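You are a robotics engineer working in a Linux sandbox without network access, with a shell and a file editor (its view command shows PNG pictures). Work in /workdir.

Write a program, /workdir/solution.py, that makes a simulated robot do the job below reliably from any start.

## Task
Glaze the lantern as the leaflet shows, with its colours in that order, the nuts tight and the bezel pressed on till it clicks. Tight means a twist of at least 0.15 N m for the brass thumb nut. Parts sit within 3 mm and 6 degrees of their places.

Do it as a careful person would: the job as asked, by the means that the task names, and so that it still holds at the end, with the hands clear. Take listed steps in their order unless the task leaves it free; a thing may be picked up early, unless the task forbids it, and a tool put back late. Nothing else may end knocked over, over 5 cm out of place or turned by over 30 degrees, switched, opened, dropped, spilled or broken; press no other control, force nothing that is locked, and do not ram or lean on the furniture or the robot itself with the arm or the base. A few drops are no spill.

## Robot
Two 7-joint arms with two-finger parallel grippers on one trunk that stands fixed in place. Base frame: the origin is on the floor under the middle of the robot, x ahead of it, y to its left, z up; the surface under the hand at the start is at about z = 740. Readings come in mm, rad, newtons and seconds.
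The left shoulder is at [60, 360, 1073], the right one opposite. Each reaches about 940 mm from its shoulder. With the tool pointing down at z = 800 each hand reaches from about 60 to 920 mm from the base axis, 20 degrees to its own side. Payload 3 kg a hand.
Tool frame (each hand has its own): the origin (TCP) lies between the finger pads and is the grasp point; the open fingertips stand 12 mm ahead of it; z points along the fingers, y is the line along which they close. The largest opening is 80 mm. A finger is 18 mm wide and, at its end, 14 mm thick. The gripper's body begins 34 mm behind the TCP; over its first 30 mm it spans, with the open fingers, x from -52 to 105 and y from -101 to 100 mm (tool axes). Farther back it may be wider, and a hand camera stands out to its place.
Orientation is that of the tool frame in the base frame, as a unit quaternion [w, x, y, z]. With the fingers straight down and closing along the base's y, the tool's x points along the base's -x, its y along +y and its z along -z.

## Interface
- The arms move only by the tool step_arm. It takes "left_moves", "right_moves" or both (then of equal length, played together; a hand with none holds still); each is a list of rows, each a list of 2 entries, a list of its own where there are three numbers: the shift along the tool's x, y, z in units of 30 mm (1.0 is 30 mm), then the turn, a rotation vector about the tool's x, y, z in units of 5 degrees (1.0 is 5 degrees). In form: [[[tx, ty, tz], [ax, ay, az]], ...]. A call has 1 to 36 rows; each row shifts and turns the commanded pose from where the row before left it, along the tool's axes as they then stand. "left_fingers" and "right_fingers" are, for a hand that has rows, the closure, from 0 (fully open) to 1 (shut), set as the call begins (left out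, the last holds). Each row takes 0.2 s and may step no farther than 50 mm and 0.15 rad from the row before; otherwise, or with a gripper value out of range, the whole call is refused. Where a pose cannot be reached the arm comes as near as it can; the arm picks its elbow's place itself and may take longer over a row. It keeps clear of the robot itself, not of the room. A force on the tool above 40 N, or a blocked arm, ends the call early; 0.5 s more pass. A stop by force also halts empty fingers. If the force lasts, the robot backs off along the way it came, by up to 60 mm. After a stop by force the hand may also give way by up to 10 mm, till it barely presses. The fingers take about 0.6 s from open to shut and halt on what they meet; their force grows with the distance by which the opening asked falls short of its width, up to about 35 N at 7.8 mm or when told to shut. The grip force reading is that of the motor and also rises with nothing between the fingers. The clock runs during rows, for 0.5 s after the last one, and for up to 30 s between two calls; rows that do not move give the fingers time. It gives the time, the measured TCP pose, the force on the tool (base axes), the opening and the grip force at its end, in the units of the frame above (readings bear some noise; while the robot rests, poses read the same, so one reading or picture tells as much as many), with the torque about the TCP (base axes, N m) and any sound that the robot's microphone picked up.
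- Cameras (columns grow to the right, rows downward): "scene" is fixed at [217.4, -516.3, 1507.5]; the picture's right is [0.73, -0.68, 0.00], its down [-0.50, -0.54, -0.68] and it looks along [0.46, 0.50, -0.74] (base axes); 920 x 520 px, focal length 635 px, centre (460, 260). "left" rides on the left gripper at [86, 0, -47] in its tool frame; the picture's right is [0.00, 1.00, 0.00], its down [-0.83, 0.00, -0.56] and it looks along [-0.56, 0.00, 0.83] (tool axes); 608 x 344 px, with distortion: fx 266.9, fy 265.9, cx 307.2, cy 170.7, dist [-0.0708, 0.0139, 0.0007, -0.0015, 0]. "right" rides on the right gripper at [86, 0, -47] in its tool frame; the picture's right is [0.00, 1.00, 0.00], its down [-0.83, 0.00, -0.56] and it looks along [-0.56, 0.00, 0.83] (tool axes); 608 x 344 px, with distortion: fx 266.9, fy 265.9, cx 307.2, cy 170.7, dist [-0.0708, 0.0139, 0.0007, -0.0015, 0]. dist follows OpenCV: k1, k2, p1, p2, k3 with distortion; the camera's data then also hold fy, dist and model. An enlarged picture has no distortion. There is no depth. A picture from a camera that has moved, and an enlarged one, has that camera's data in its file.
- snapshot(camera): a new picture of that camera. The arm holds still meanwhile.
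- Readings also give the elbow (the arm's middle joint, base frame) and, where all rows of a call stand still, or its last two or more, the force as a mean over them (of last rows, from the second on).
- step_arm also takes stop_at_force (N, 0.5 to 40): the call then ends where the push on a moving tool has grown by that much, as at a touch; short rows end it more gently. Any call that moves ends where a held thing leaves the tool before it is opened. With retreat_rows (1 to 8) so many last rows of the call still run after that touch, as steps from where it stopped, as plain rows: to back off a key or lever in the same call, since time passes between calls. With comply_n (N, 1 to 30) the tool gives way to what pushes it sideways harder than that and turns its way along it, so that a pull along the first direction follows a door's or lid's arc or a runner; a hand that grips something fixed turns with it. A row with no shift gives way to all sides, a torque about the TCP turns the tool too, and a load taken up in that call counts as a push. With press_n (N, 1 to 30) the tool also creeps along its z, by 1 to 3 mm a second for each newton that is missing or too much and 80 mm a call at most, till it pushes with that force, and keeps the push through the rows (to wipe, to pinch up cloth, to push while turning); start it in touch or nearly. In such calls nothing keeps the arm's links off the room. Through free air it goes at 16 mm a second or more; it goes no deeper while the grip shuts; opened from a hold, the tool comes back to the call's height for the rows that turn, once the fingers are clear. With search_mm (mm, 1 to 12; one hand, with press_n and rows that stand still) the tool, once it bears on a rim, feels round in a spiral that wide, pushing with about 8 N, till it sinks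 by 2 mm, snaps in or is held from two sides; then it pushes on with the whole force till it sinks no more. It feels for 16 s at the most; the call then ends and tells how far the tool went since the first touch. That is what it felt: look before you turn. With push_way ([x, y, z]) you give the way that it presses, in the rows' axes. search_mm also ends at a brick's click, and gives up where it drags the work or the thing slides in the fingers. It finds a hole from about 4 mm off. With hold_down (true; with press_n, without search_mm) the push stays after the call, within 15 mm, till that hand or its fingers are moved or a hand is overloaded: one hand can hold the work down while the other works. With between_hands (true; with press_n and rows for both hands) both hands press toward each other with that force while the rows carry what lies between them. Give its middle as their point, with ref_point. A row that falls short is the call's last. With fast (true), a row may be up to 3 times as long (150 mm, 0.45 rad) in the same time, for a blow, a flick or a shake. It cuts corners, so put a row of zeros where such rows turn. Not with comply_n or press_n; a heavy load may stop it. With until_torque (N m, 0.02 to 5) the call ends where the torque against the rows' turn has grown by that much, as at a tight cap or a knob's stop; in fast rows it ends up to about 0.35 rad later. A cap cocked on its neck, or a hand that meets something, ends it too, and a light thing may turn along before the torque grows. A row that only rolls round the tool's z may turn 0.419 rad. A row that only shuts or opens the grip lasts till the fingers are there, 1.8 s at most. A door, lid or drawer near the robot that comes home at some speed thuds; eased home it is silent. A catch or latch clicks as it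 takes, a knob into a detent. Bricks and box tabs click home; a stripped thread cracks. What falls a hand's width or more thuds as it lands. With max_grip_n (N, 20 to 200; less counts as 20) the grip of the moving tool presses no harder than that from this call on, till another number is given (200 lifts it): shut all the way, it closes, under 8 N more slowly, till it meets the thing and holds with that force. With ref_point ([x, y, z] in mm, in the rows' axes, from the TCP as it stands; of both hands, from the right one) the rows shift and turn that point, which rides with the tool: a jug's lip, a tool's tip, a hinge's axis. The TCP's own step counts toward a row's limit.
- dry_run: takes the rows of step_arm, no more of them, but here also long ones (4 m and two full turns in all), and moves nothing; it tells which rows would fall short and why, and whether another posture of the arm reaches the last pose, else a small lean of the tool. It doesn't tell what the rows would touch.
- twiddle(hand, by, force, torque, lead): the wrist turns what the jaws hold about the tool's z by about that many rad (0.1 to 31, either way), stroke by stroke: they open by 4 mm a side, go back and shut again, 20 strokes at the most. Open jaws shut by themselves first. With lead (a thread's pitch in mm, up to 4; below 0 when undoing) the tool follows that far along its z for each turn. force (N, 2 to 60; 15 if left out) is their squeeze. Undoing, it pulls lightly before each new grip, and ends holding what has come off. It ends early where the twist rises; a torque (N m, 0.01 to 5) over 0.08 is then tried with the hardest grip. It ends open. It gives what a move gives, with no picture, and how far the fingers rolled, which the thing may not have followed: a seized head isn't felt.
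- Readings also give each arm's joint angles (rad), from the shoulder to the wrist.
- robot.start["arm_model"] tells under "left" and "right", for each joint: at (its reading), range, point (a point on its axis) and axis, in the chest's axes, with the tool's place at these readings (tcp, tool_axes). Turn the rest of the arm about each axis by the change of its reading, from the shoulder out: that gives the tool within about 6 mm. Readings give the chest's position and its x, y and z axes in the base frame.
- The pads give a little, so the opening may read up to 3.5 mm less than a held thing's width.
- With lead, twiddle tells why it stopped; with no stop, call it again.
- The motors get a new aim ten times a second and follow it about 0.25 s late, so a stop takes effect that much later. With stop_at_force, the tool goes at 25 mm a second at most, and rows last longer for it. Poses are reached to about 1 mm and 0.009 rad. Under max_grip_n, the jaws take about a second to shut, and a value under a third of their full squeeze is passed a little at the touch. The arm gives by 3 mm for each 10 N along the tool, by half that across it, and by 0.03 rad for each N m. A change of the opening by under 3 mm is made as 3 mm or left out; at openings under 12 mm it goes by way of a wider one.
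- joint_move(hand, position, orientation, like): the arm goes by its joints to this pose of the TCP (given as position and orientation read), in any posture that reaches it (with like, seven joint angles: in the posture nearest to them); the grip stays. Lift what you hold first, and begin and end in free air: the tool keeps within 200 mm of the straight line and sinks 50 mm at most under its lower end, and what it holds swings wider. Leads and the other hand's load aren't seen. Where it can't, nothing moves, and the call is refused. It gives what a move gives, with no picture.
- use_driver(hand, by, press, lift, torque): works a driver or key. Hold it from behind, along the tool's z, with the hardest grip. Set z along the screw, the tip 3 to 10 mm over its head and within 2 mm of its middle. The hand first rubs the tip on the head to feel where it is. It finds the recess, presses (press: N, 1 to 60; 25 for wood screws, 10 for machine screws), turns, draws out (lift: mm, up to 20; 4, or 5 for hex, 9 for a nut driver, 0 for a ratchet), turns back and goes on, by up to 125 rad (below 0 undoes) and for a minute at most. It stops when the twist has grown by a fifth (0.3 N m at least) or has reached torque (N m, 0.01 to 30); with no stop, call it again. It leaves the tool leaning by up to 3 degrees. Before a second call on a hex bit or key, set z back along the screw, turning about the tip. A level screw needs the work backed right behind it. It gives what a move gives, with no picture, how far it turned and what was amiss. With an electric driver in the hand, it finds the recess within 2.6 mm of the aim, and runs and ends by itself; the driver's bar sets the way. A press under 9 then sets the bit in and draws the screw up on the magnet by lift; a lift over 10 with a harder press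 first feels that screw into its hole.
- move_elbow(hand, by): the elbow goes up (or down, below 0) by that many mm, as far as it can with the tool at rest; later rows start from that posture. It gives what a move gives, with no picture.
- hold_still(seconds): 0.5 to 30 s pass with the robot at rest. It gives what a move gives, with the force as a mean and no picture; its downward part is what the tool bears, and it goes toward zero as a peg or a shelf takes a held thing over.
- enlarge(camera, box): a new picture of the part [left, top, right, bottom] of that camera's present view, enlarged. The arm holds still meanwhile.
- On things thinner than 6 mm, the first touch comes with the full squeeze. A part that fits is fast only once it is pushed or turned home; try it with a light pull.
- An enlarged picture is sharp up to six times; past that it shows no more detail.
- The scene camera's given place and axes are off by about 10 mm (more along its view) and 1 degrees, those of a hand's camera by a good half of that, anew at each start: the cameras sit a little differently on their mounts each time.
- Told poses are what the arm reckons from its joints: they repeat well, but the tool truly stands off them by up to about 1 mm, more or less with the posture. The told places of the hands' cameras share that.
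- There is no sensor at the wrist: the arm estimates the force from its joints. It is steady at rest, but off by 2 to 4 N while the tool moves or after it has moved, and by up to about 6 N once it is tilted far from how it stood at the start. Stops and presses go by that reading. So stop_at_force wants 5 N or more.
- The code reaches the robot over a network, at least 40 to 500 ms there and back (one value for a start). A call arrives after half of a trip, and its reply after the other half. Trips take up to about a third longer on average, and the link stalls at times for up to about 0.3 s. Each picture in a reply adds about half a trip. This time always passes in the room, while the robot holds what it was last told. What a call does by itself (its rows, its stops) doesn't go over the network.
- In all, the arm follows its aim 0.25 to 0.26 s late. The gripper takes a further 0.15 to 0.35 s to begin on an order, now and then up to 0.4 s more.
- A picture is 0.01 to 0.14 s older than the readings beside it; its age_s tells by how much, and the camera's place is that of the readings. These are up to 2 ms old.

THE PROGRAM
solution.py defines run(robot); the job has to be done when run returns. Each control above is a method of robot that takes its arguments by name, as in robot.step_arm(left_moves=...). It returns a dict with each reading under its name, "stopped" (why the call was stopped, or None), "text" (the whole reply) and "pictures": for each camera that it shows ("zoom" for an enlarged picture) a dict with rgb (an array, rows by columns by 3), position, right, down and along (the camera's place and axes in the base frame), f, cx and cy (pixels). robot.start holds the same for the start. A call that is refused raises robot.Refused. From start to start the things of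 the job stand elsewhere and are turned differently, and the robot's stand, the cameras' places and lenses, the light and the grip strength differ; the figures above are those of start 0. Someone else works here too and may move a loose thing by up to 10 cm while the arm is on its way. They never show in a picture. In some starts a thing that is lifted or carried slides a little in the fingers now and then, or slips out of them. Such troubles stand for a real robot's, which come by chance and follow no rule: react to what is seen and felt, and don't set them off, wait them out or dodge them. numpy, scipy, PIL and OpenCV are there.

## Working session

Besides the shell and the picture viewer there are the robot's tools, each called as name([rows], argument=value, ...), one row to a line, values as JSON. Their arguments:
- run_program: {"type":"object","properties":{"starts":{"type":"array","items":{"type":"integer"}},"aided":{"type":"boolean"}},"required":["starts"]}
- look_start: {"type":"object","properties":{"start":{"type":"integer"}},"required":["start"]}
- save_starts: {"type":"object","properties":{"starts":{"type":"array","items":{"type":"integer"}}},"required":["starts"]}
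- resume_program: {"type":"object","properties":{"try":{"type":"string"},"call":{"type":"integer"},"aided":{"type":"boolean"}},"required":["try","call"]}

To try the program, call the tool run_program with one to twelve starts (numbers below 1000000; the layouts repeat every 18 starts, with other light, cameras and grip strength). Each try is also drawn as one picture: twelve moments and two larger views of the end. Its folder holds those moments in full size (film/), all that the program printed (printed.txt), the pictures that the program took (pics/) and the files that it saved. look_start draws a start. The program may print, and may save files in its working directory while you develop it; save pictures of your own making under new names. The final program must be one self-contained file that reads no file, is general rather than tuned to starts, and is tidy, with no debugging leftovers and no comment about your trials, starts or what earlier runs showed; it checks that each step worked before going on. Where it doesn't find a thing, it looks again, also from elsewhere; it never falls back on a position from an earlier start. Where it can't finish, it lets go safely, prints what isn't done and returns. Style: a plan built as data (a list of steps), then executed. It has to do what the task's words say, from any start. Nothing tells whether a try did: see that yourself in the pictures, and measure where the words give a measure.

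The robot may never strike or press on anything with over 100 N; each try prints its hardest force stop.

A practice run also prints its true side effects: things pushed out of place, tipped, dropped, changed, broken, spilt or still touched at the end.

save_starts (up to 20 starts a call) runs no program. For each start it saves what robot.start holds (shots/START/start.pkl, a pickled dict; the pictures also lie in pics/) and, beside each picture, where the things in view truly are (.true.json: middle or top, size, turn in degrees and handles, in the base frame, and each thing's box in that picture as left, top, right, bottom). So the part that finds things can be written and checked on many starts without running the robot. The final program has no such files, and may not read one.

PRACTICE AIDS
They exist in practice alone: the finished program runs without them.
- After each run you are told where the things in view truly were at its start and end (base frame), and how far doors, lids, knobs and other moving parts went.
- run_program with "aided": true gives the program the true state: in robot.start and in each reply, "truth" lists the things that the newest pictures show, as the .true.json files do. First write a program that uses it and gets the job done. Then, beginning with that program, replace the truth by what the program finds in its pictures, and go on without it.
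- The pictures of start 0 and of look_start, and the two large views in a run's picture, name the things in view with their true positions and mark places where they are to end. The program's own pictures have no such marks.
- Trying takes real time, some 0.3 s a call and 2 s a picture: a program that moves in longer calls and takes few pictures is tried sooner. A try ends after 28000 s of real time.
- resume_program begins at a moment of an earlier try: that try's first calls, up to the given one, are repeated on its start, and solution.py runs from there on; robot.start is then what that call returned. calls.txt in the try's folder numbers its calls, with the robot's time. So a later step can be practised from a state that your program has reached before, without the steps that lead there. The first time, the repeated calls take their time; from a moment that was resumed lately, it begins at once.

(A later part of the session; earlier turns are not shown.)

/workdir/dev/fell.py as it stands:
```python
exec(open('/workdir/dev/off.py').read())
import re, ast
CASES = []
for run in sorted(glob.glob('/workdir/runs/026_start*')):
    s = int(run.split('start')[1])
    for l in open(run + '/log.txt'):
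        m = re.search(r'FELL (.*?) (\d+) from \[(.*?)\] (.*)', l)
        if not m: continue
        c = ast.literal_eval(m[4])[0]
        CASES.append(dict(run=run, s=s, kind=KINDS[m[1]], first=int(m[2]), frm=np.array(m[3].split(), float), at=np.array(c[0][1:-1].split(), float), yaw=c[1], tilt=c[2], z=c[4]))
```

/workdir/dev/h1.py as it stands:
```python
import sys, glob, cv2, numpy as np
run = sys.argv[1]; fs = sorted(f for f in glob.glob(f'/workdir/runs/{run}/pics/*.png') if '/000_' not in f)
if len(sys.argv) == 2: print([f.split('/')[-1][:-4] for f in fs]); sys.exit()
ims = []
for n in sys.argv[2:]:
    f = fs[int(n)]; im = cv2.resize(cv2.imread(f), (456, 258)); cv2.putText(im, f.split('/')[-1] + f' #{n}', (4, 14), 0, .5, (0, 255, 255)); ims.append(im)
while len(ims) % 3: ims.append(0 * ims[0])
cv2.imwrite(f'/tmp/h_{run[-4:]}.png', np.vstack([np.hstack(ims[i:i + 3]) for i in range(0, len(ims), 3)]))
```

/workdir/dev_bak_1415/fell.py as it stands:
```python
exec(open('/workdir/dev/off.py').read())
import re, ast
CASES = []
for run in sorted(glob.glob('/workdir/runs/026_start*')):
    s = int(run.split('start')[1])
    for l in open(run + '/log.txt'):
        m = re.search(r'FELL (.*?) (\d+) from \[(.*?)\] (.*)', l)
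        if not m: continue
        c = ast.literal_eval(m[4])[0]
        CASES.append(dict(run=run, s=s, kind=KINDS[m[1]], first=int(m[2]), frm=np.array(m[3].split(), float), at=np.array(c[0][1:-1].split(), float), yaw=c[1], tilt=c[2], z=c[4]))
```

View /tmp/h_1022.png

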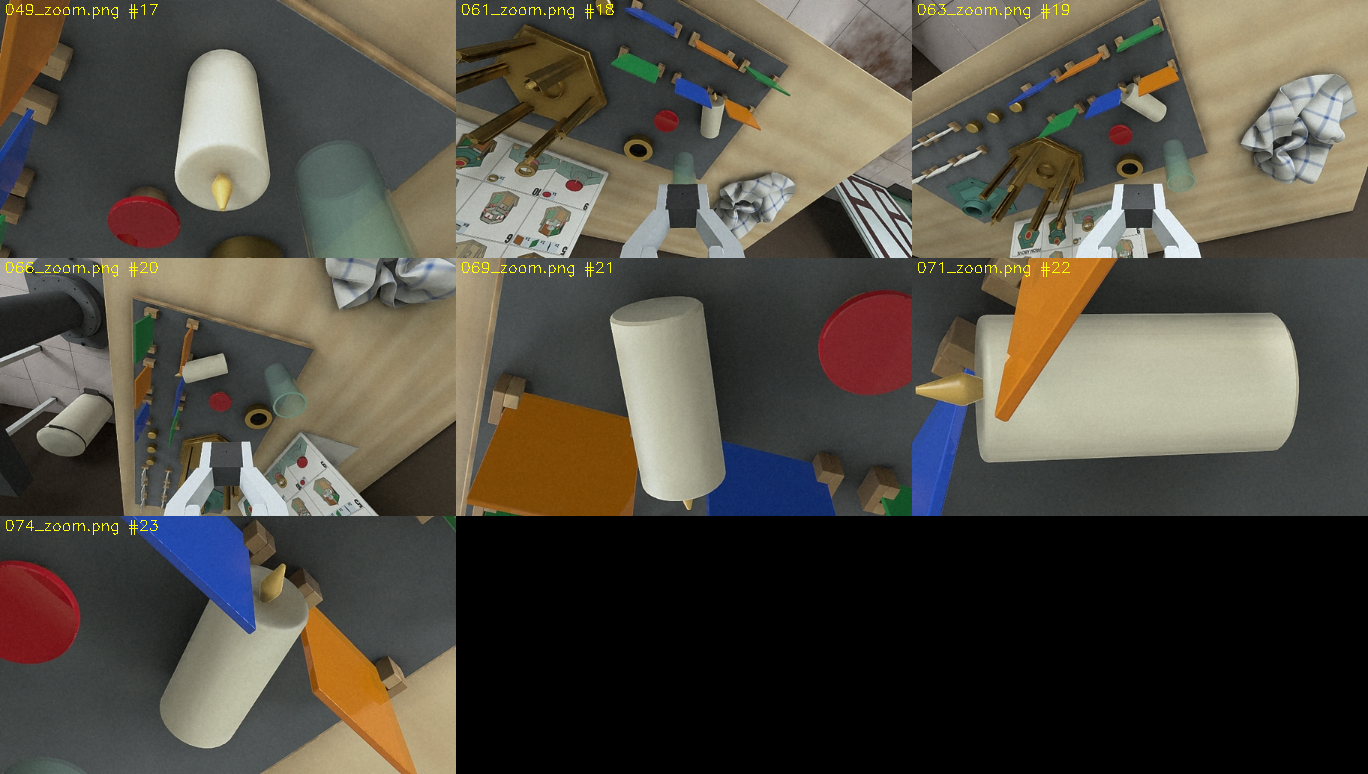

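View /tmp/h_1023.png

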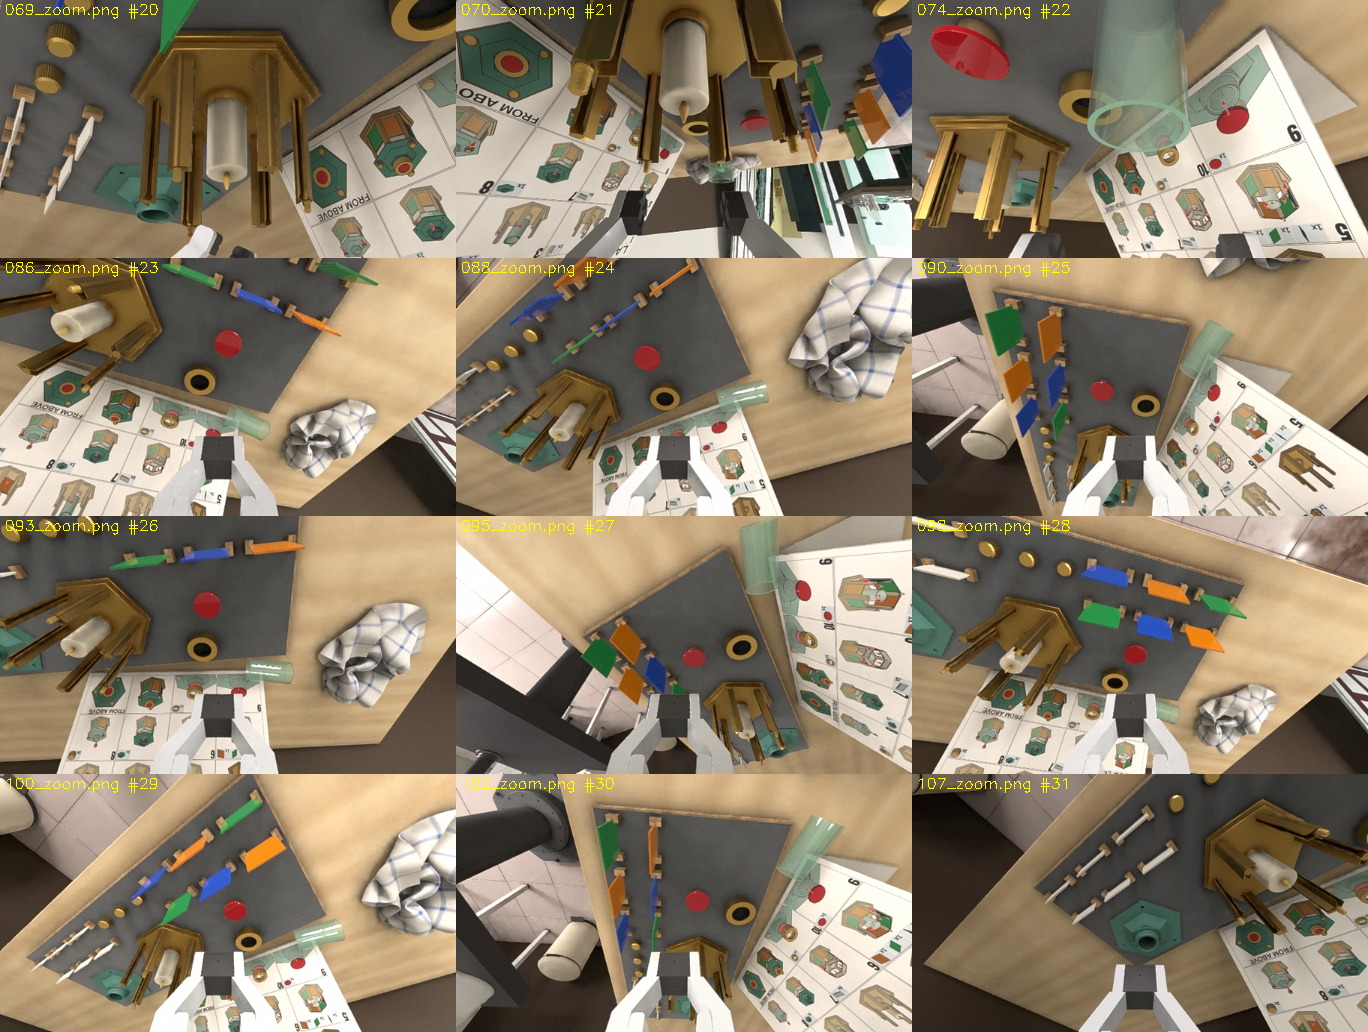

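View /tmp/h_1020.png

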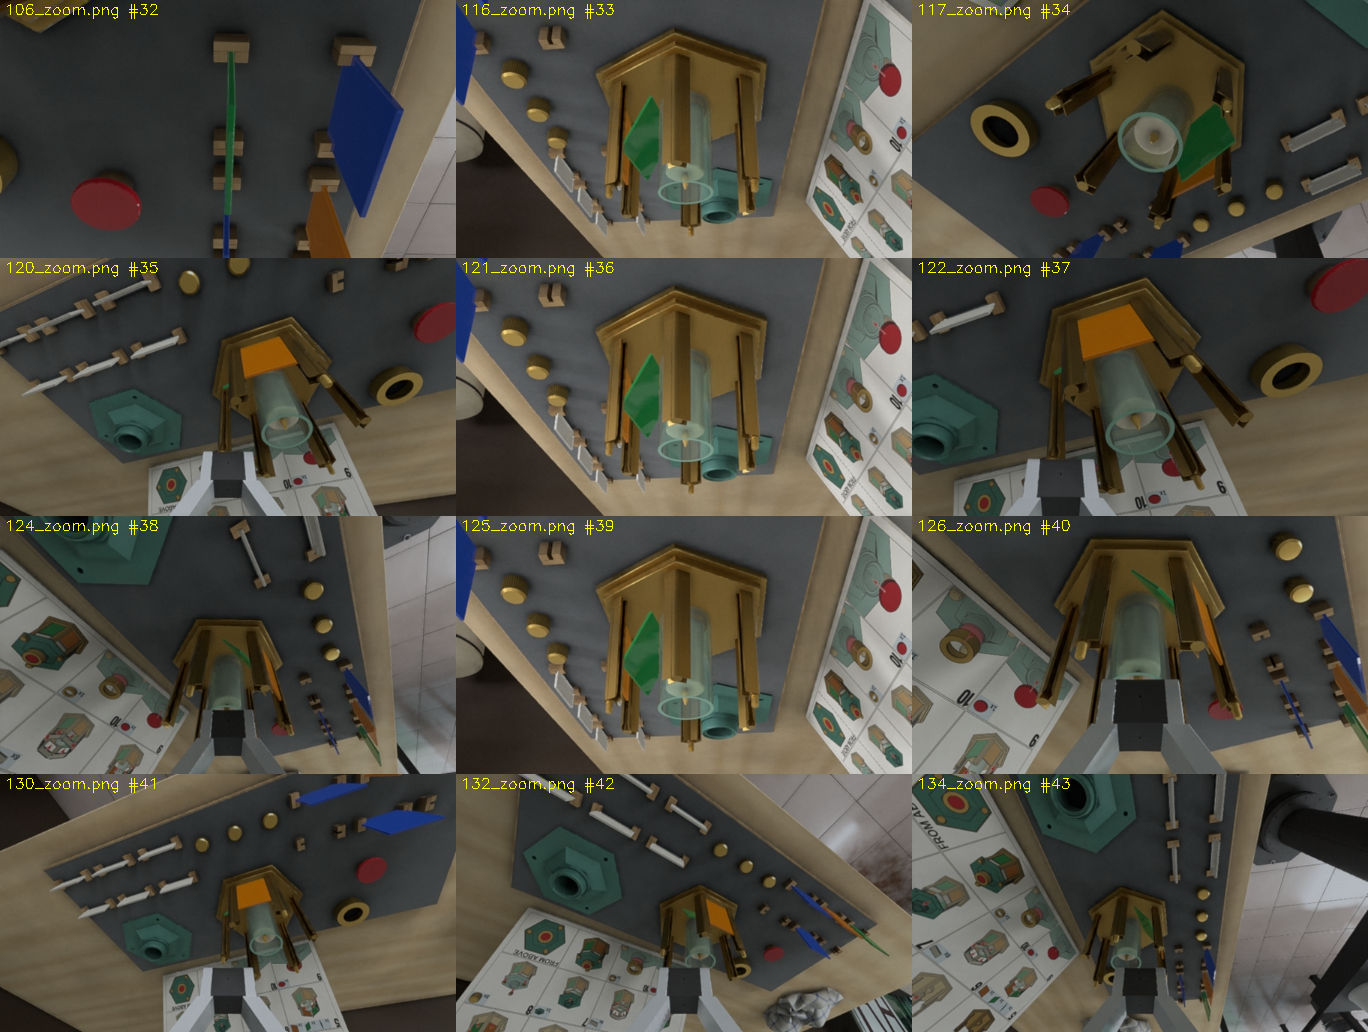

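```bash
cd /workdir && cat dev/s2_kit.py; cat dev/s1_geom.py | sed -n 20,130p
```

```text
# ---------------------------------------------------------------- the kit
# Each thing has its origin in the middle of its underside, z up.

POST_RING, FACE_RING = 70.0, 60.6
FLOOR, CUP_RIM, POST_TOP, STUD_TIP = 14.0, 23.0, 116.0, 126.5
PANE_TOP, ROOF_TOP = FLOOR + 70, POST_TOP + 3
NUT_PERCH, NUT_GRIP = 6, 6.5
STUDS, PLAIN_POSTS = (30, 150, 270), (90, 210, 330)

# A tint is a mix of red, green and blue in which a thing stands out from what lies behind it.
BRASS, RED, GREEN, BLUE = (.8, 0, -1.3), (1, -1, 0), (-.5, 1, -.5), (-.3, -.7, 1)
MINT, GLASS, WHITE, DARK = (-1.5, 1.5, 0), (-3, 3, 0), (-.2, 0, 1), (0, -1, 0)


@dataclass
class Hold:
    """One way to hold a thing so wide.

    The fingertips reach down to tip, or at least to highest, and then feel their way deeper by sink. They open by
    play on each side to take the thing and by release to let it go, at most drop over its seat. It may creep across
    them by some mm, sway by some degrees, or swing as it slides. Yaws, shifts and tilts tell how the hand may stand.
    """
    width: float
    tip: float
    highest: float
    yaws: tuple = (0,)
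    shifts: tuple = (0,)
    drop: float = 6
    play: float = 9
    release: float = 8
    creep: float = 2.5
    sway: float = 3
    swings: tuple = (0,)
    sink: float = 0
    tilts: range = range(-45, 50, 5)

    def fits(self, gap):
        return max(.8, self.width - 4) < gap < self.width + 2


@dataclass(eq=False)
class Kind:
    """Shape, look and holds of a thing.

    Rims are edges within its outline, each with a tint of its own. Rests are the ways in which it may be found: so
    high over the board and so far tilted. Ends are the details that tell its top from its underside.
    """
    name: str
    bodies: list
    tint: tuple = DARK
    holds: list = ()
    rims: list = ()
    symmetry: int = 0
    rests: tuple = ((0, 0),)
    ends: object = None

    def __post_init__(self):
        self.solids = [Solid(corners) for corners in self.bodies]

    def middle(self):
        return (self.bodies[0].min(0) + self.bodies[0].max(0)) / 2

    def resting(self, place, yaw=0, tilt=0):
        """The pose with the middle over the place, upright (tilt 0), on its side (90) or upside down (180)."""
        turned = spin(yaw) @ pose(turn=(0, tilt, 0))
        x, y, _ = carry(turned, self.middle())
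        return shifted(turned, np.subtract(place, (x, y, carry(turned, np.vstack(self.bodies))[:, 2].min())))


@dataclass(eq=False)
class Thing:
    """Home is the place on the board where the thing first stood."""
    kind: Kind
    pose: np.ndarray
    fitted: bool = False
    home: np.ndarray = None

    def corners(self):
        return carry(self.pose, np.vstack(self.kind.bodies))

    def middle(self):
        return carry(self.pose, self.kind.middle())

    def tilt(self):
        return 90 * round(slant(self.pose) / 90)

    def astray(self):
        """Whether it may help to take the thing up in another way than by its usual holds."""
        return self.kind in PLATES or not self.kind.symmetry and np.linalg.norm(self.pose[:3, 3] - self.home) > 5

    def flipped(self):
        """The pose with top and underside changed over."""
        return self.pose @ pose(2 * self.kind.middle(), (180, 0, 0))

    def ways_up(self):
        """The poses that look like this one, but for turns about the z axis."""
        return [self.pose, self.flipped()] if self.kind in PANES else [self.pose]

    def contains(self, point):
        return any(solid.contains(carry(inverse(self.pose), point)) for solid in self.kind.solids)


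def hexagon(*profile):
    return lathe(*profile, corners=6, first=30)


def plate(name, height, tint, came=0):
    """A pane or a frieze. The dark lead came on the lower edge of a frieze shows as a notch."""
    holds = [Hold(3, height - 19, height - 11, (90,), (0, -6, 6, -12, 12, -18, 18), 30, sway=5, swings=(0, 9, -9)),
             Hold(60, height - 12, height - 7, drop=height - 2, play=6, sway=5, swings=(0, 9, -9))]
    feet = [block((-1.5, 1.5), (22.4 * way, 30 * way), (0, came + 1)) for way in (-1, 1) if came]
    return Kind(name, [block((-1.5, 1.5), (-30, 30), (came, height)), *feet], tint, holds, symmetry=180)


def posts():
    for angle in STUDS + PLAIN_POSTS:
        foot = polar(POST_RING, angle)
        yield lathe((4.5, FLOOR), (4.5, POST_TOP), corners=12) + foot
        for side in (120, -120):
            groove = np.vstack([block((0, 10.4), (-3.4, 3.4), (FLOOR,)), block((0, 10.4), (-4.25, 4.25), (POST_TOP,))])
            yield carry(pose(foot, (0, 0, angle + side)), groove)


def stud(angle):
    return lathe((3, POST_TOP), (3, STUD_TIP - 1), (2.1, STUD_TIP), corners=12) + polar(POST_RING, angle)


TOPPLES = ((0, 0), (0, 90))
STUD_SET = Kind("studs", [stud(angle) for angle in STUDS], BRASS)
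HOLE_SET = Kind("holes", [], rims=[(ring(3.5, 3, 12) + polar(POST_RING, angle), DARK) for angle in STUDS])
FLAME = Kind("flame", [lathe((1.5, 77), (3.8, 80), (.8, 90), corners=12)], BRASS)
THREAD = Kind("thread", [], rims=[(ring(3.2, 0), DARK)])
BORES = Kind("bores", [], rims=[(ring(18.3, 19.3), DARK), (ring(25.7, 0), DARK)])

FRAME = Kind("frame", [hexagon((89.3, 0), (89.3, 7)), hexagon((84, 0), (84, FLOOR)), *posts(), *STUD_SET.bodies],
             BRASS, symmetry=120)
CANDLE = Kind("candle", [lathe((18, 0), (18, 74), (16.5, 75.5))], WHITE, [Hold(36, 60, 64)], rests=TOPPLES, ends=FLAME)
CHIMNEY = Kind("chimney", [lathe((25.5, 0), (25.5, 94.5))], GLASS, [Hold(51, 75, 83)], [(ring(25.5, 94.5), GLASS)],
               rests=TOPPLES)
ORANGE_PANE, GREEN_PANE = plate("orange pane", 70, RED), plate("green pane", 70, GREEN)
BLUE_PANE, FRIEZE = plate("blue pane", 70, BLUE), plate("frieze", 30, WHITE, 4)
ROOF = Kind("roof", [hexagon((87.4, 0), (87.4, 3)), hexagon((56, 3), (31, 21)), lathe((25.5, 20), (25.5, 38))], MINT,
            [Hold(51, 25, 30, tuple(range(0, 120, 15)), drop=2)], HOLE_SET.rims, symmetry=120)
NUT = Kind("nut", [lathe((10.8, 0), (11.3, .5), (11.3, 13.8), (9.3, 16))], BRASS,
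           [Hold(22, 2, 5, play=6, release=5.5, creep=.25, sway=.6, tilts=range(0, 30, 5))], rests=TOPPLES, ends=THREAD)
ROUNDEL = Kind("roundel", [lathe((22.5, 0), (22.5, 4.3))], RED, [Hold(45, -3, 5, drop=14, sink=3)],
               rests=((18, 0), (0, 0)))
BEZEL = Kind("bezel", [lathe((29.6, 0), (29.6, 19.3))], BRASS, [Hold(59, 5, 10, drop=0, play=8)], rests=TOPPLES,
             ends=BORES)
PANES = ORANGE_PANE, GREEN_PANE, BLUE_PANE
PLATES = *PANES, FRIEZE
PARTS = {ROOF: 1, ORANGE_PANE: 2, GREEN_PANE: 2, BLUE_PANE: 2, CANDLE: 1, FRIEZE: 6, BEZEL: 1, ROUNDEL: 1, NUT: 3,
         CHIMNEY: 1}

# What the parts stand in or on.
HOLDER = Kind("holder", [block((-10, 10), (22 * way, 41 * way), (0, 14)) for way in (-1, 1)])
CORK = Kind("cork", [lathe((14, -18), (14, 0), corners=12)])
STANDS = dict.fromkeys(PLATES, HOLDER) | {ROUNDEL: CORK}

# The table, the board, and the room behind it where the leaflet leans, in the axes of the frame as it first stands.
SURROUNDINGS = Kind("surroundings", [
    block((-900, 900), (-900, 900), (-300, -20)), block((-196, 130), (-346, 346), (-20, 0)),
    np.vstack([block((126, 400), (-240, 240), (0,)), block((245, 400), (-240, 240), (255,))])])

# The gripper, as far as it shows in pictures.
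FINGER = Kind("finger", [
    block((-9, 9), (0, 14.5), (-5, 12.3)),
    np.vstack([block((-9, 9), (0, 14.5), (-5,)), block((-11, 11), (0, 26), (-22, -36))])])
HAND = Kind("hand", [
    np.vstack([block((-19, 19), (-101, 101), (-34,)), block((-32, 32), (-101, 101), (-110,))]),
    block((-52, -30), (-16, 16), (-81, -45)), block((19, 112), (-12, 12), (-83, -49))])
SHUT_PADS = Kind("pads", [], rims=[(block((9,), (-9.4, 9.4), (-6, 9.6)), DARK)])
def pose(place=(0, 0, 0), turn=(0, 0, 0)):
    result = np.eye(4)
    result[:3, :3] = Rotation.from_rotvec(turn, degrees=True).as_matrix()
    result[:3, 3] = place
    return result


def spin(angle):
    return pose(turn=(0, 0, angle))


def shifted(frame, by):
    return pose(by) @ frame


def raised(frame, by):
    return shifted(frame, (0, 0, by))


def inverse(frame):
    return np.linalg.inv(frame)


def carry(frame, points):
    return np.asarray(points) @ frame[:3, :3].T + frame[:3, 3]


def turn_of(frame):
    return Rotation.from_matrix(frame[:3, :3]).as_rotvec(degrees=True)


def heading(frame):
    """The turn about the vertical, read from the y axis."""
    return np.degrees(np.arctan2(-frame[0, 1], frame[1, 1]))


def slant(frame):
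    """The angle between the z axis and the vertical."""
    return np.degrees(np.arccos(np.clip(frame[2, 2], -1, 1)))


def tool_tilt(tool):
    """The angle between the fingers and straight down."""
    return 180 - slant(tool)


def wrap(angle, period=360):
    return (angle + period / 2) % period - period / 2


def distance(a, b):
    return np.linalg.norm(a[:3, 3] - b[:3, 3])


def angle_between(a, b):
    return np.linalg.norm(turn_of(inverse(a) @ b))


def attitude(yaw, tilt=0, place=(0, 0, 0)):
    """A tool pose with the fingers down, then tilted toward the direction yaw."""
    return pose(place, (0, 0, yaw)) @ pose(turn=(0, 180 - tilt, 0))


def polar(radius, angle, z=0):
    return np.array([radius * np.cos(np.radians(angle)), radius * np.sin(np.radians(angle)), z])


def ring(radius, z, corners=36, first=0):
    return np.array([polar(radius, first + 360 * i / corners, z) for i in range(corners)])


def lathe(*profile, corners=36, first=0):
    return np.vstack([ring(radius, z, corners, first) for radius, z in profile])


def block(xs, ys, zs):
    return np.array(list(itertools.product(xs, ys, zs)), float)


class Solid:
    """A convex body."""

    def __init__(self, corners):
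        self.corners = corners
        self.planes = np.unique(ConvexHull(corners).equations.round(5), axis=0)

    def contains(self, point):
        return np.all(self.planes @ np.r_[point, 1] < 0)

    def crossing(self, origins, directions, margin=0):
        """How far rays run till they enter and leave the body; a ray that misses it enters at infinity."""
        speed = directions @ self.planes[:, :3].T
        speed = np.where(np.abs(speed) < 1e-9, 1e-9, speed)
        run = (margin - origins @ self.planes[:, :3].T - self.planes[:, 3]) / speed
        enter, leave = np.where(speed < 0, run, -np.inf).max(-1), np.where(speed > 0, run, np.inf).min(-1)
        return np.where(enter < leave, enter, np.inf), leave
```

```bash
cd /workdir && python3 dev/h1.py 034_start1018 $(seq 127 138); python3 - <<'E'
import re,glob,json
L=[l.split() for l in open('/workdir/runs/034_start1018/calls.txt')]
print([(l[0],l[1]) for l in L if l[3]=='enlarge'][95:])
E
cat runs/034_start1018/printed.txt; ls runs/034_start1018/film; cat dev/f3.py | head -30
```

```text
[('419', '818.3'), ('420', '818.6'), ('423', '827.9'), ('430', '841.1'), ('431', '841.4'), ('559', '1068.5'), ('560', '1068.9'), ('563', '1079.1'), ('572', '1093.9'), ('574', '1096.5'), ('576', '1099.2'), ('578', '1104.2'), ('580', '1109.0'), ('582', '1113.9'), ('584', '1119.5'), ('591', '1134.7'), ('592', '1135.0'), ('711', '1355.0'), ('712', '1355.3'), ('715', '1363.3'), ('723', '1378.3'), ('724', '1378.6'), ('729', '1384.4'), ('730', '1384.7'), ('733', '1395.2'), ('741', '1410.4'), ('742', '1410.7'), ('744', '1412.3'), ('745', '1412.6'), ('747', '1414.3'), ('748', '1414.6'), ('760', '1439.5'), ('761', '1439.8'), ('763', '1441.4'), ('764', '1441.7'), ('766', '1443.3'), ('767', '1443.6'), ('779', '1467.5'), ('780', '1467.8'),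 ('782', '1469.5'), ('783', '1469.8'), ('785', '1471.5'), ('786', '1471.8'), ('797', '1498.8'), ('798', '1499.2'), ('800', '1500.8'), ('801', '1501.1'), ('803', '1502.8'), ('804', '1503.2'), ('816', '1535.1'), ('817', '1535.4'), ('828', '1566.5'), ('829', '1566.8'), ('840', '1598.0'), ('841', '1598.3'), ('852', '1632.1'), ('853', '1632.4'), ('872', '1690.2'), ('874', '1692.9'), ('877', '1696.7'), ('880', '1703.3'), ('882', '1708.2'), ('884', '1713.0'), ('886', '1719.3'), ('893', '1732.5'), ('894', '1732.8'), ('901', '1745.2'), ('902', '1745.5')]
The lantern is glazed.
00_0s.png
01_44s.png
02_127s.png
03_179s.png
04_294s.png
05_421s.png
06_647s.png
07_886s.png
08_1094s.png
09_1279s.png
10_1578s.png
11_1753s.png
exec(open('/workdir/dev/fell.py').read())
from functools import partial
class Rob: start = pickle.load(open('/workdir/shots/0/start.pkl', 'rb'))
arms = [Arm(Rob, s) for s in ('left', 'right')]
D = {**pickle.load(open('/tmp/fell0.pkl', 'rb')), **pickle.load(open('/tmp/fell1.pkl', 'rb'))}
def scene_for(i):
    c = CASES[i]; p, sc = D[i]; scene = [Thing(KINDS[n], *r) for n, *r in sc]; F = scene[0].pose; t = Thing(c['kind'], p)
    n0 = len(load(c['run'], c['first']).scene); scene = scene[:n0]
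    last = {ORANGE_PANE: 5, GREEN_PANE: 6, BLUE_PANE: 7, FRIEZE: 13}[t.kind]
    for s in PLAN[:last]:
        loose = [x for x in scene if x.kind is s.kind and not x.fitted]
        if loose: scene.remove(loose[0])
        scene.append(Thing(s.kind, F @ s.seat, True))
    scene = [x for x in scene if x.fitted or x.kind is not t.kind]
    return t, scene, F @ PLAN[last].seat, PLAN[last].entry
def tl(t): return np.degrees(np.arctan2(-t[2, 0], -t[2, 2]))
def show(w, seat):
    pk = w.pick_pose(); end = w.goal @ w.grasp if w.goal is not None else seat @ spin(w.placing.turn) @ w.grasp
    return f'{w.arm.side[0]} c{w.cost:.0f} w{w.hold.width:.0f} bite {bite(w.thing, raised(pk, -ROOM))} lift {w.picking.lift:.1f} pick y{heading(pk):.0f} t{tl(pk):.0f} -> y{heading(end):.0f} t{tl(end):.0f} ' + (f'drop {w.placing.lift:.0f}' if w.placing else 'to ' + fmt(w.goal[:3, 3] - seat[:3, 3], 0))
if __name__ == '__main__':
  for i, c in enumerate(CASES):
    if i % 2 != int(sys.argv[1]) or len(sys.argv) > 2 and str(i) not in sys.argv[2:]: continue
    t, scene, seat, entry = scene_for(i); t0 = time.time()
    b = slant(t.pose) < 45 and best_transfer(arms, [t], seat, entry, scene + [t])
    if b: continue
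    obst = Obstacles(scene); on = partial(ways_in, seat=seat, entry=entry)
    ws = [w for p in t.ways_up() for w in on(arms, replace(t, pose=p), obst)]
    if not ws:
        n = sum(1 for a in arms for _ in any_grasps(a, t, obst))
        ws = list(itertools.islice(ways_aside(arms, t, obst, carry(scene[1].pose, block((-50, -10, 30), (-290, -220, -150, 150, 220, 290), (0,))), on), 5)) if n else []
```

View /workdir/runs/034_start1018/film.png

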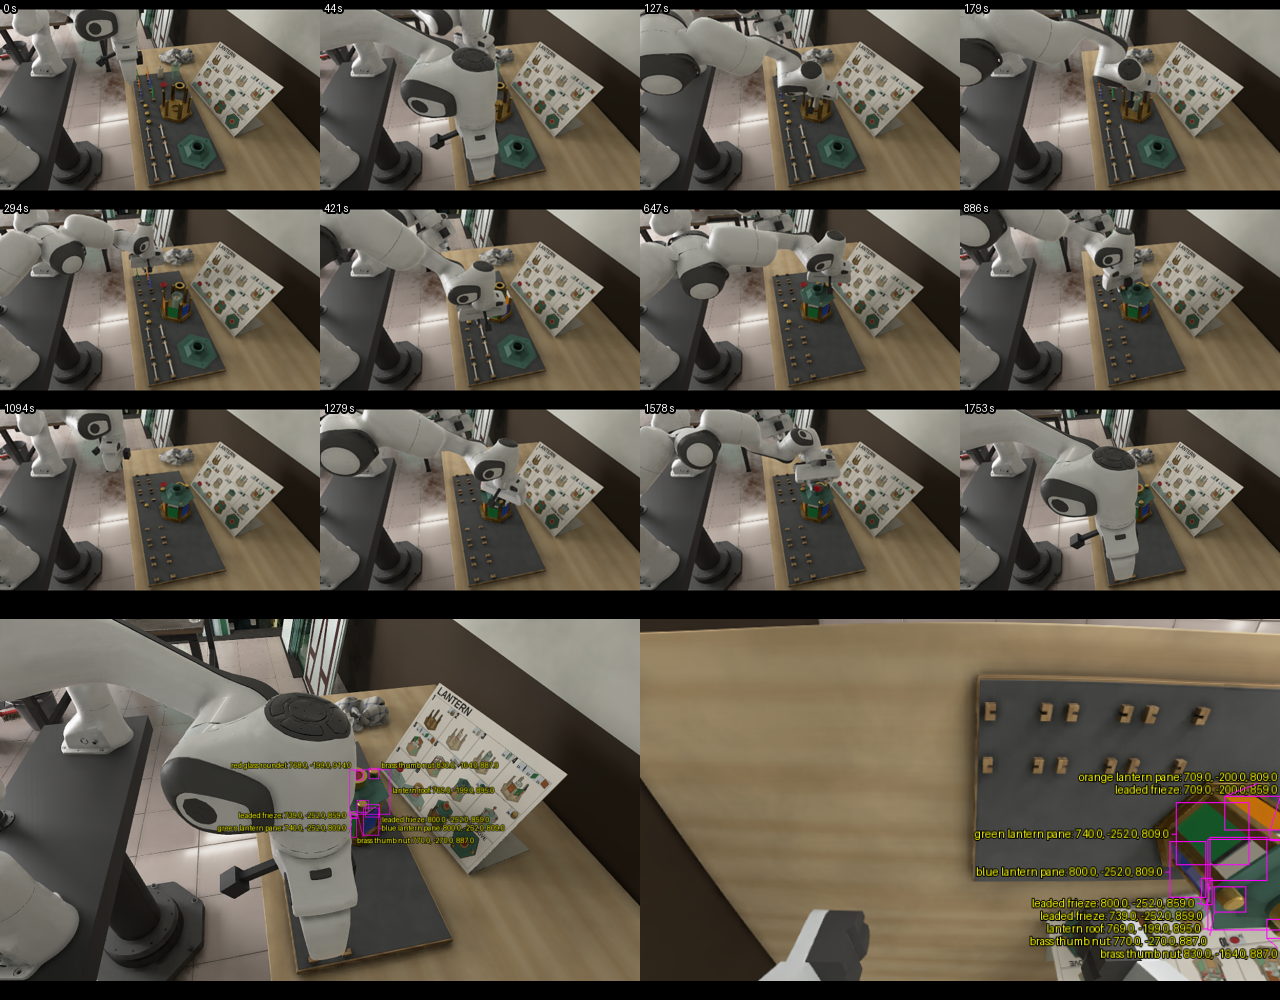

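```bash
cd /workdir; ls dev; wc -l dev/s*.py; cat dev/s2_kit.py
```

```text
ba0.py
base.py
build.sh
cal009.pkl
core0.py
dbg.py
e1.py
e10.py
e11.py
e12.py
e13.py
e14.py
e15.py
e16.py
e17.py
e18.py
e19.py
e2.py
e3.py
e4.py
e5.py
e6.py
e7.py
e8.py
e9.py
f1.py
f2.py
f3.py
f4.py
f5.py
fell.py
g1.py
g2.py
h1.py
hov.py
ids.py
kin.py
layout.py
lg.sh
m1.py
m2.py
m9.py
meas.py
mont.py
nuts.py
nuts2.py
nuts3.py
nuts4.py
off.py
old
ortho.py
p1.py
p2.py
p3.py
p4.py
p5.py
p6.py
s0_head.py
s1_geom.py
s2_kit.py
s3_see.py
s4_arm.py
s5_grasp.py
s6_job.py
st1.py
st2.py
st3.py
st4.py
st5.py
st6.py
st7.py
st8.py
sub.py
t1.py
t2.py
t3.py
t4.py
t5.py
t6.py
t7.py
t8.py
tq.py
trace.py
v1.py
v2.py
x1.py
x2.py
x3.py
x4.py
x5.py
x6.py
    6 dev/s0_head.py
  116 dev/s1_geom.py
  173 dev/s2_kit.py
  382 dev/s3_see.py
  213 dev/s4_arm.py
  232 dev/s5_grasp.py
  544 dev/s6_job.py
   19 dev/st1.py
   13 dev/st2.py
   23 dev/st3.py
   10 dev/st4.py
   21 dev/st5.py
   12 dev/st6.py
   10 dev/st7.py
   12 dev/st8.py
    4 dev/sub.py
 1790 total

# ---------------------------------------------------------------- the kit
# Each thing has its origin in the middle of its underside, z up.

POST_RING, FACE_RING = 70.0, 60.6
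FLOOR, CUP_RIM, POST_TOP, STUD_TIP = 14.0, 23.0, 116.0, 126.5
PANE_TOP, ROOF_TOP = FLOOR + 70, POST_TOP + 3
NUT_PERCH, NUT_GRIP = 6, 6.5
STUDS, PLAIN_POSTS = (30, 150, 270), (90, 210, 330)

# A tint is a mix of red, green and blue in which a thing stands out from what lies behind it.
BRASS, RED, GREEN, BLUE = (.8, 0, -1.3), (1, -1, 0), (-.5, 1, -.5), (-.3, -.7, 1)
MINT, GLASS, WHITE, DARK = (-1.5, 1.5, 0), (-3, 3, 0), (-.2, 0, 1), (0, -1, 0)


@dataclass
class Hold:
    """One way to hold a thing so wide.

    The fingertips reach down to tip, or at least to highest, and then feel their way deeper by sink. They open by
    play on each side to take the thing and by release to let it go, at most drop over its seat. It may creep across
    them by some mm, sway by some degrees, or swing as it slides. Yaws, shifts and tilts tell how the hand may stand.
    """
    width: float
    tip: float
    highest: float
    yaws: tuple = (0,)
    shifts: tuple = (0,)
    drop: float = 6
    play: float = 9
    release: float = 8
    creep: float = 2.5
    sway: float = 3
    swings: tuple = (0,)
    sink: float = 0
    tilts: range = range(-45, 50, 5)

    def fits(self, gap):
        return max(.8, self.width - 4) < gap < self.width + 2


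@dataclass(eq=False)
class Kind:
    """Shape, look and holds of a thing.

    Rims are edges within its outline, each with a tint of its own. Rests are the ways in which it may be found: so
    high over the board and so far tilted. Ends are the details that tell its top from its underside.
    """
    name: str
    bodies: list
    tint: tuple = DARK
    holds: list = ()
    rims: list = ()
    symmetry: int = 0
    rests: tuple = ((0, 0),)
    ends: object = None

    def __post_init__(self):
        self.solids = [Solid(corners) for corners in self.bodies]

    def middle(self):
        return (self.bodies[0].min(0) + self.bodies[0].max(0)) / 2

    def resting(self, place, yaw=0, tilt=0):
        """The pose with the middle over the place, upright (tilt 0), on its side (90) or upside down (180)."""
        turned = spin(yaw) @ pose(turn=(0, tilt, 0))
        x, y, _ = carry(turned, self.middle())
        return shifted(turned, np.subtract(place, (x, y, carry(turned, np.vstack(self.bodies))[:, 2].min())))


@dataclass(eq=False)
class Thing:
    """Home is the place on the board where the thing first stood."""
    kind: Kind
    pose: np.ndarray
    fitted: bool = False
    home: np.ndarray = None

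    def corners(self):
        return carry(self.pose, np.vstack(self.kind.bodies))

    def middle(self):
        return carry(self.pose, self.kind.middle())

    def tilt(self):
        return 90 * round(slant(self.pose) / 90)

    def astray(self):
        """Whether it may help to take the thing up in another way than by its usual holds."""
        return self.kind in PLATES or not self.kind.symmetry and np.linalg.norm(self.pose[:3, 3] - self.home) > 5

    def flipped(self):
        """The pose with top and underside changed over."""
        return self.pose @ pose(2 * self.kind.middle(), (180, 0, 0))

    def ways_up(self):
        """The poses that look like this one, but for turns about the z axis."""
        return [self.pose, self.flipped()] if self.kind in PANES else [self.pose]

    def contains(self, point):
        return any(solid.contains(carry(inverse(self.pose), point)) for solid in self.kind.solids)


def hexagon(*profile):
    return lathe(*profile, corners=6, first=30)


def plate(name, height, tint, came=0):
    """A pane or a frieze. The dark lead came on the lower edge of a frieze shows as a notch."""
    holds = [Hold(3, height - 19, height - 11, (90,), (0, -6, 6, -12, 12, -18, 18), 30, sway=5, swings=(0, 9, -9)),
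             Hold(60, height - 12, height - 7, drop=height - 2, play=6, sway=5, swings=(0, 9, -9))]
    feet = [block((-1.5, 1.5), (22.4 * way, 30 * way), (0, came + 1)) for way in (-1, 1) if came]
    return Kind(name, [block((-1.5, 1.5), (-30, 30), (came, height)), *feet], tint, holds, symmetry=180)


def posts():
    for angle in STUDS + PLAIN_POSTS:
        foot = polar(POST_RING, angle)
        yield lathe((4.5, FLOOR), (4.5, POST_TOP), corners=12) + foot
        for side in (120, -120):
            groove = np.vstack([block((0, 10.4), (-3.4, 3.4), (FLOOR,)), block((0, 10.4), (-4.25, 4.25), (POST_TOP,))])
            yield carry(pose(foot, (0, 0, angle + side)), groove)


def stud(angle):
    return lathe((3, POST_TOP), (3, STUD_TIP - 1), (2.1, STUD_TIP), corners=12) + polar(POST_RING, angle)


TOPPLES = ((0, 0), (0, 90))
STUD_SET = Kind("studs", [stud(angle) for angle in STUDS], BRASS)
HOLE_SET = Kind("holes", [], rims=[(ring(3.5, 3, 12) + polar(POST_RING, angle), DARK) for angle in STUDS])
FLAME = Kind("flame", [lathe((1.5, 77), (3.8, 80), (.8, 90), corners=12)], BRASS)
THREAD = Kind("thread", [], rims=[(ring(3.2, 0), DARK)])
BORES = Kind("bores", [], rims=[(ring(18.3, 19.3), DARK), (ring(25.7, 0), DARK)])

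FRAME = Kind("frame", [hexagon((89.3, 0), (89.3, 7)), hexagon((84, 0), (84, FLOOR)), *posts(), *STUD_SET.bodies],
             BRASS, symmetry=120)
CANDLE = Kind("candle", [lathe((18, 0), (18, 74), (16.5, 75.5))], WHITE, [Hold(36, 60, 64)], rests=TOPPLES, ends=FLAME)
CHIMNEY = Kind("chimney", [lathe((25.5, 0), (25.5, 94.5))], GLASS, [Hold(51, 75, 83)], [(ring(25.5, 94.5), GLASS)],
               rests=TOPPLES)
ORANGE_PANE, GREEN_PANE = plate("orange pane", 70, RED), plate("green pane", 70, GREEN)
BLUE_PANE, FRIEZE = plate("blue pane", 70, BLUE), plate("frieze", 30, WHITE, 4)
ROOF = Kind("roof", [hexagon((87.4, 0), (87.4, 3)), hexagon((56, 3), (31, 21)), lathe((25.5, 20), (25.5, 38))], MINT,
            [Hold(51, 25, 30, tuple(range(0, 120, 15)), drop=2)], HOLE_SET.rims, symmetry=120)
NUT = Kind("nut", [lathe((10.8, 0), (11.3, .5), (11.3, 13.8), (9.3, 16))], BRASS,
           [Hold(22, 2, 5, play=6, release=5.5, creep=.25, sway=.6, tilts=range(0, 30, 5))], rests=TOPPLES, ends=THREAD)
ROUNDEL = Kind("roundel", [lathe((22.5, 0), (22.5, 4.3))], RED, [Hold(45, -3, 5, drop=14, sink=3)],
               rests=((18, 0), (0, 0)))
BEZEL = Kind("bezel", [lathe((29.6, 0), (29.6, 19.3))], BRASS, [Hold(59, 5, 10, drop=0, play=8)], rests=TOPPLES,
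             ends=BORES)
PANES = ORANGE_PANE, GREEN_PANE, BLUE_PANE
PLATES = *PANES, FRIEZE
PARTS = {ROOF: 1, ORANGE_PANE: 2, GREEN_PANE: 2, BLUE_PANE: 2, CANDLE: 1, FRIEZE: 6, BEZEL: 1, ROUNDEL: 1, NUT: 3,
         CHIMNEY: 1}

# What the parts stand in or on.
HOLDER = Kind("holder", [block((-10, 10), (22 * way, 41 * way), (0, 14)) for way in (-1, 1)])
CORK = Kind("cork", [lathe((14, -18), (14, 0), corners=12)])
STANDS = dict.fromkeys(PLATES, HOLDER) | {ROUNDEL: CORK}

# The table, the board, and the room behind it where the leaflet leans, in the axes of the frame as it first stands.
SURROUNDINGS = Kind("surroundings", [
    block((-900, 900), (-900, 900), (-300, -20)), block((-196, 130), (-346, 346), (-20, 0)),
    np.vstack([block((126, 400), (-240, 240), (0,)), block((245, 400), (-240, 240), (255,))])])

# The gripper, as far as it shows in pictures.
FINGER = Kind("finger", [
    block((-9, 9), (0, 14.5), (-5, 12.3)),
    np.vstack([block((-9, 9), (0, 14.5), (-5,)), block((-11, 11), (0, 26), (-22, -36))])])
HAND = Kind("hand", [
    np.vstack([block((-19, 19), (-101, 101), (-34,)), block((-32, 32), (-101, 101), (-110,))]),
    block((-52, -30), (-16, 16), (-81, -45)), block((19, 112), (-12, 12), (-83, -49))])
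SHUT_PADS = Kind("pads", [], rims=[(block((9,), (-9.4, 9.4), (-6, 9.6)), DARK)])
```

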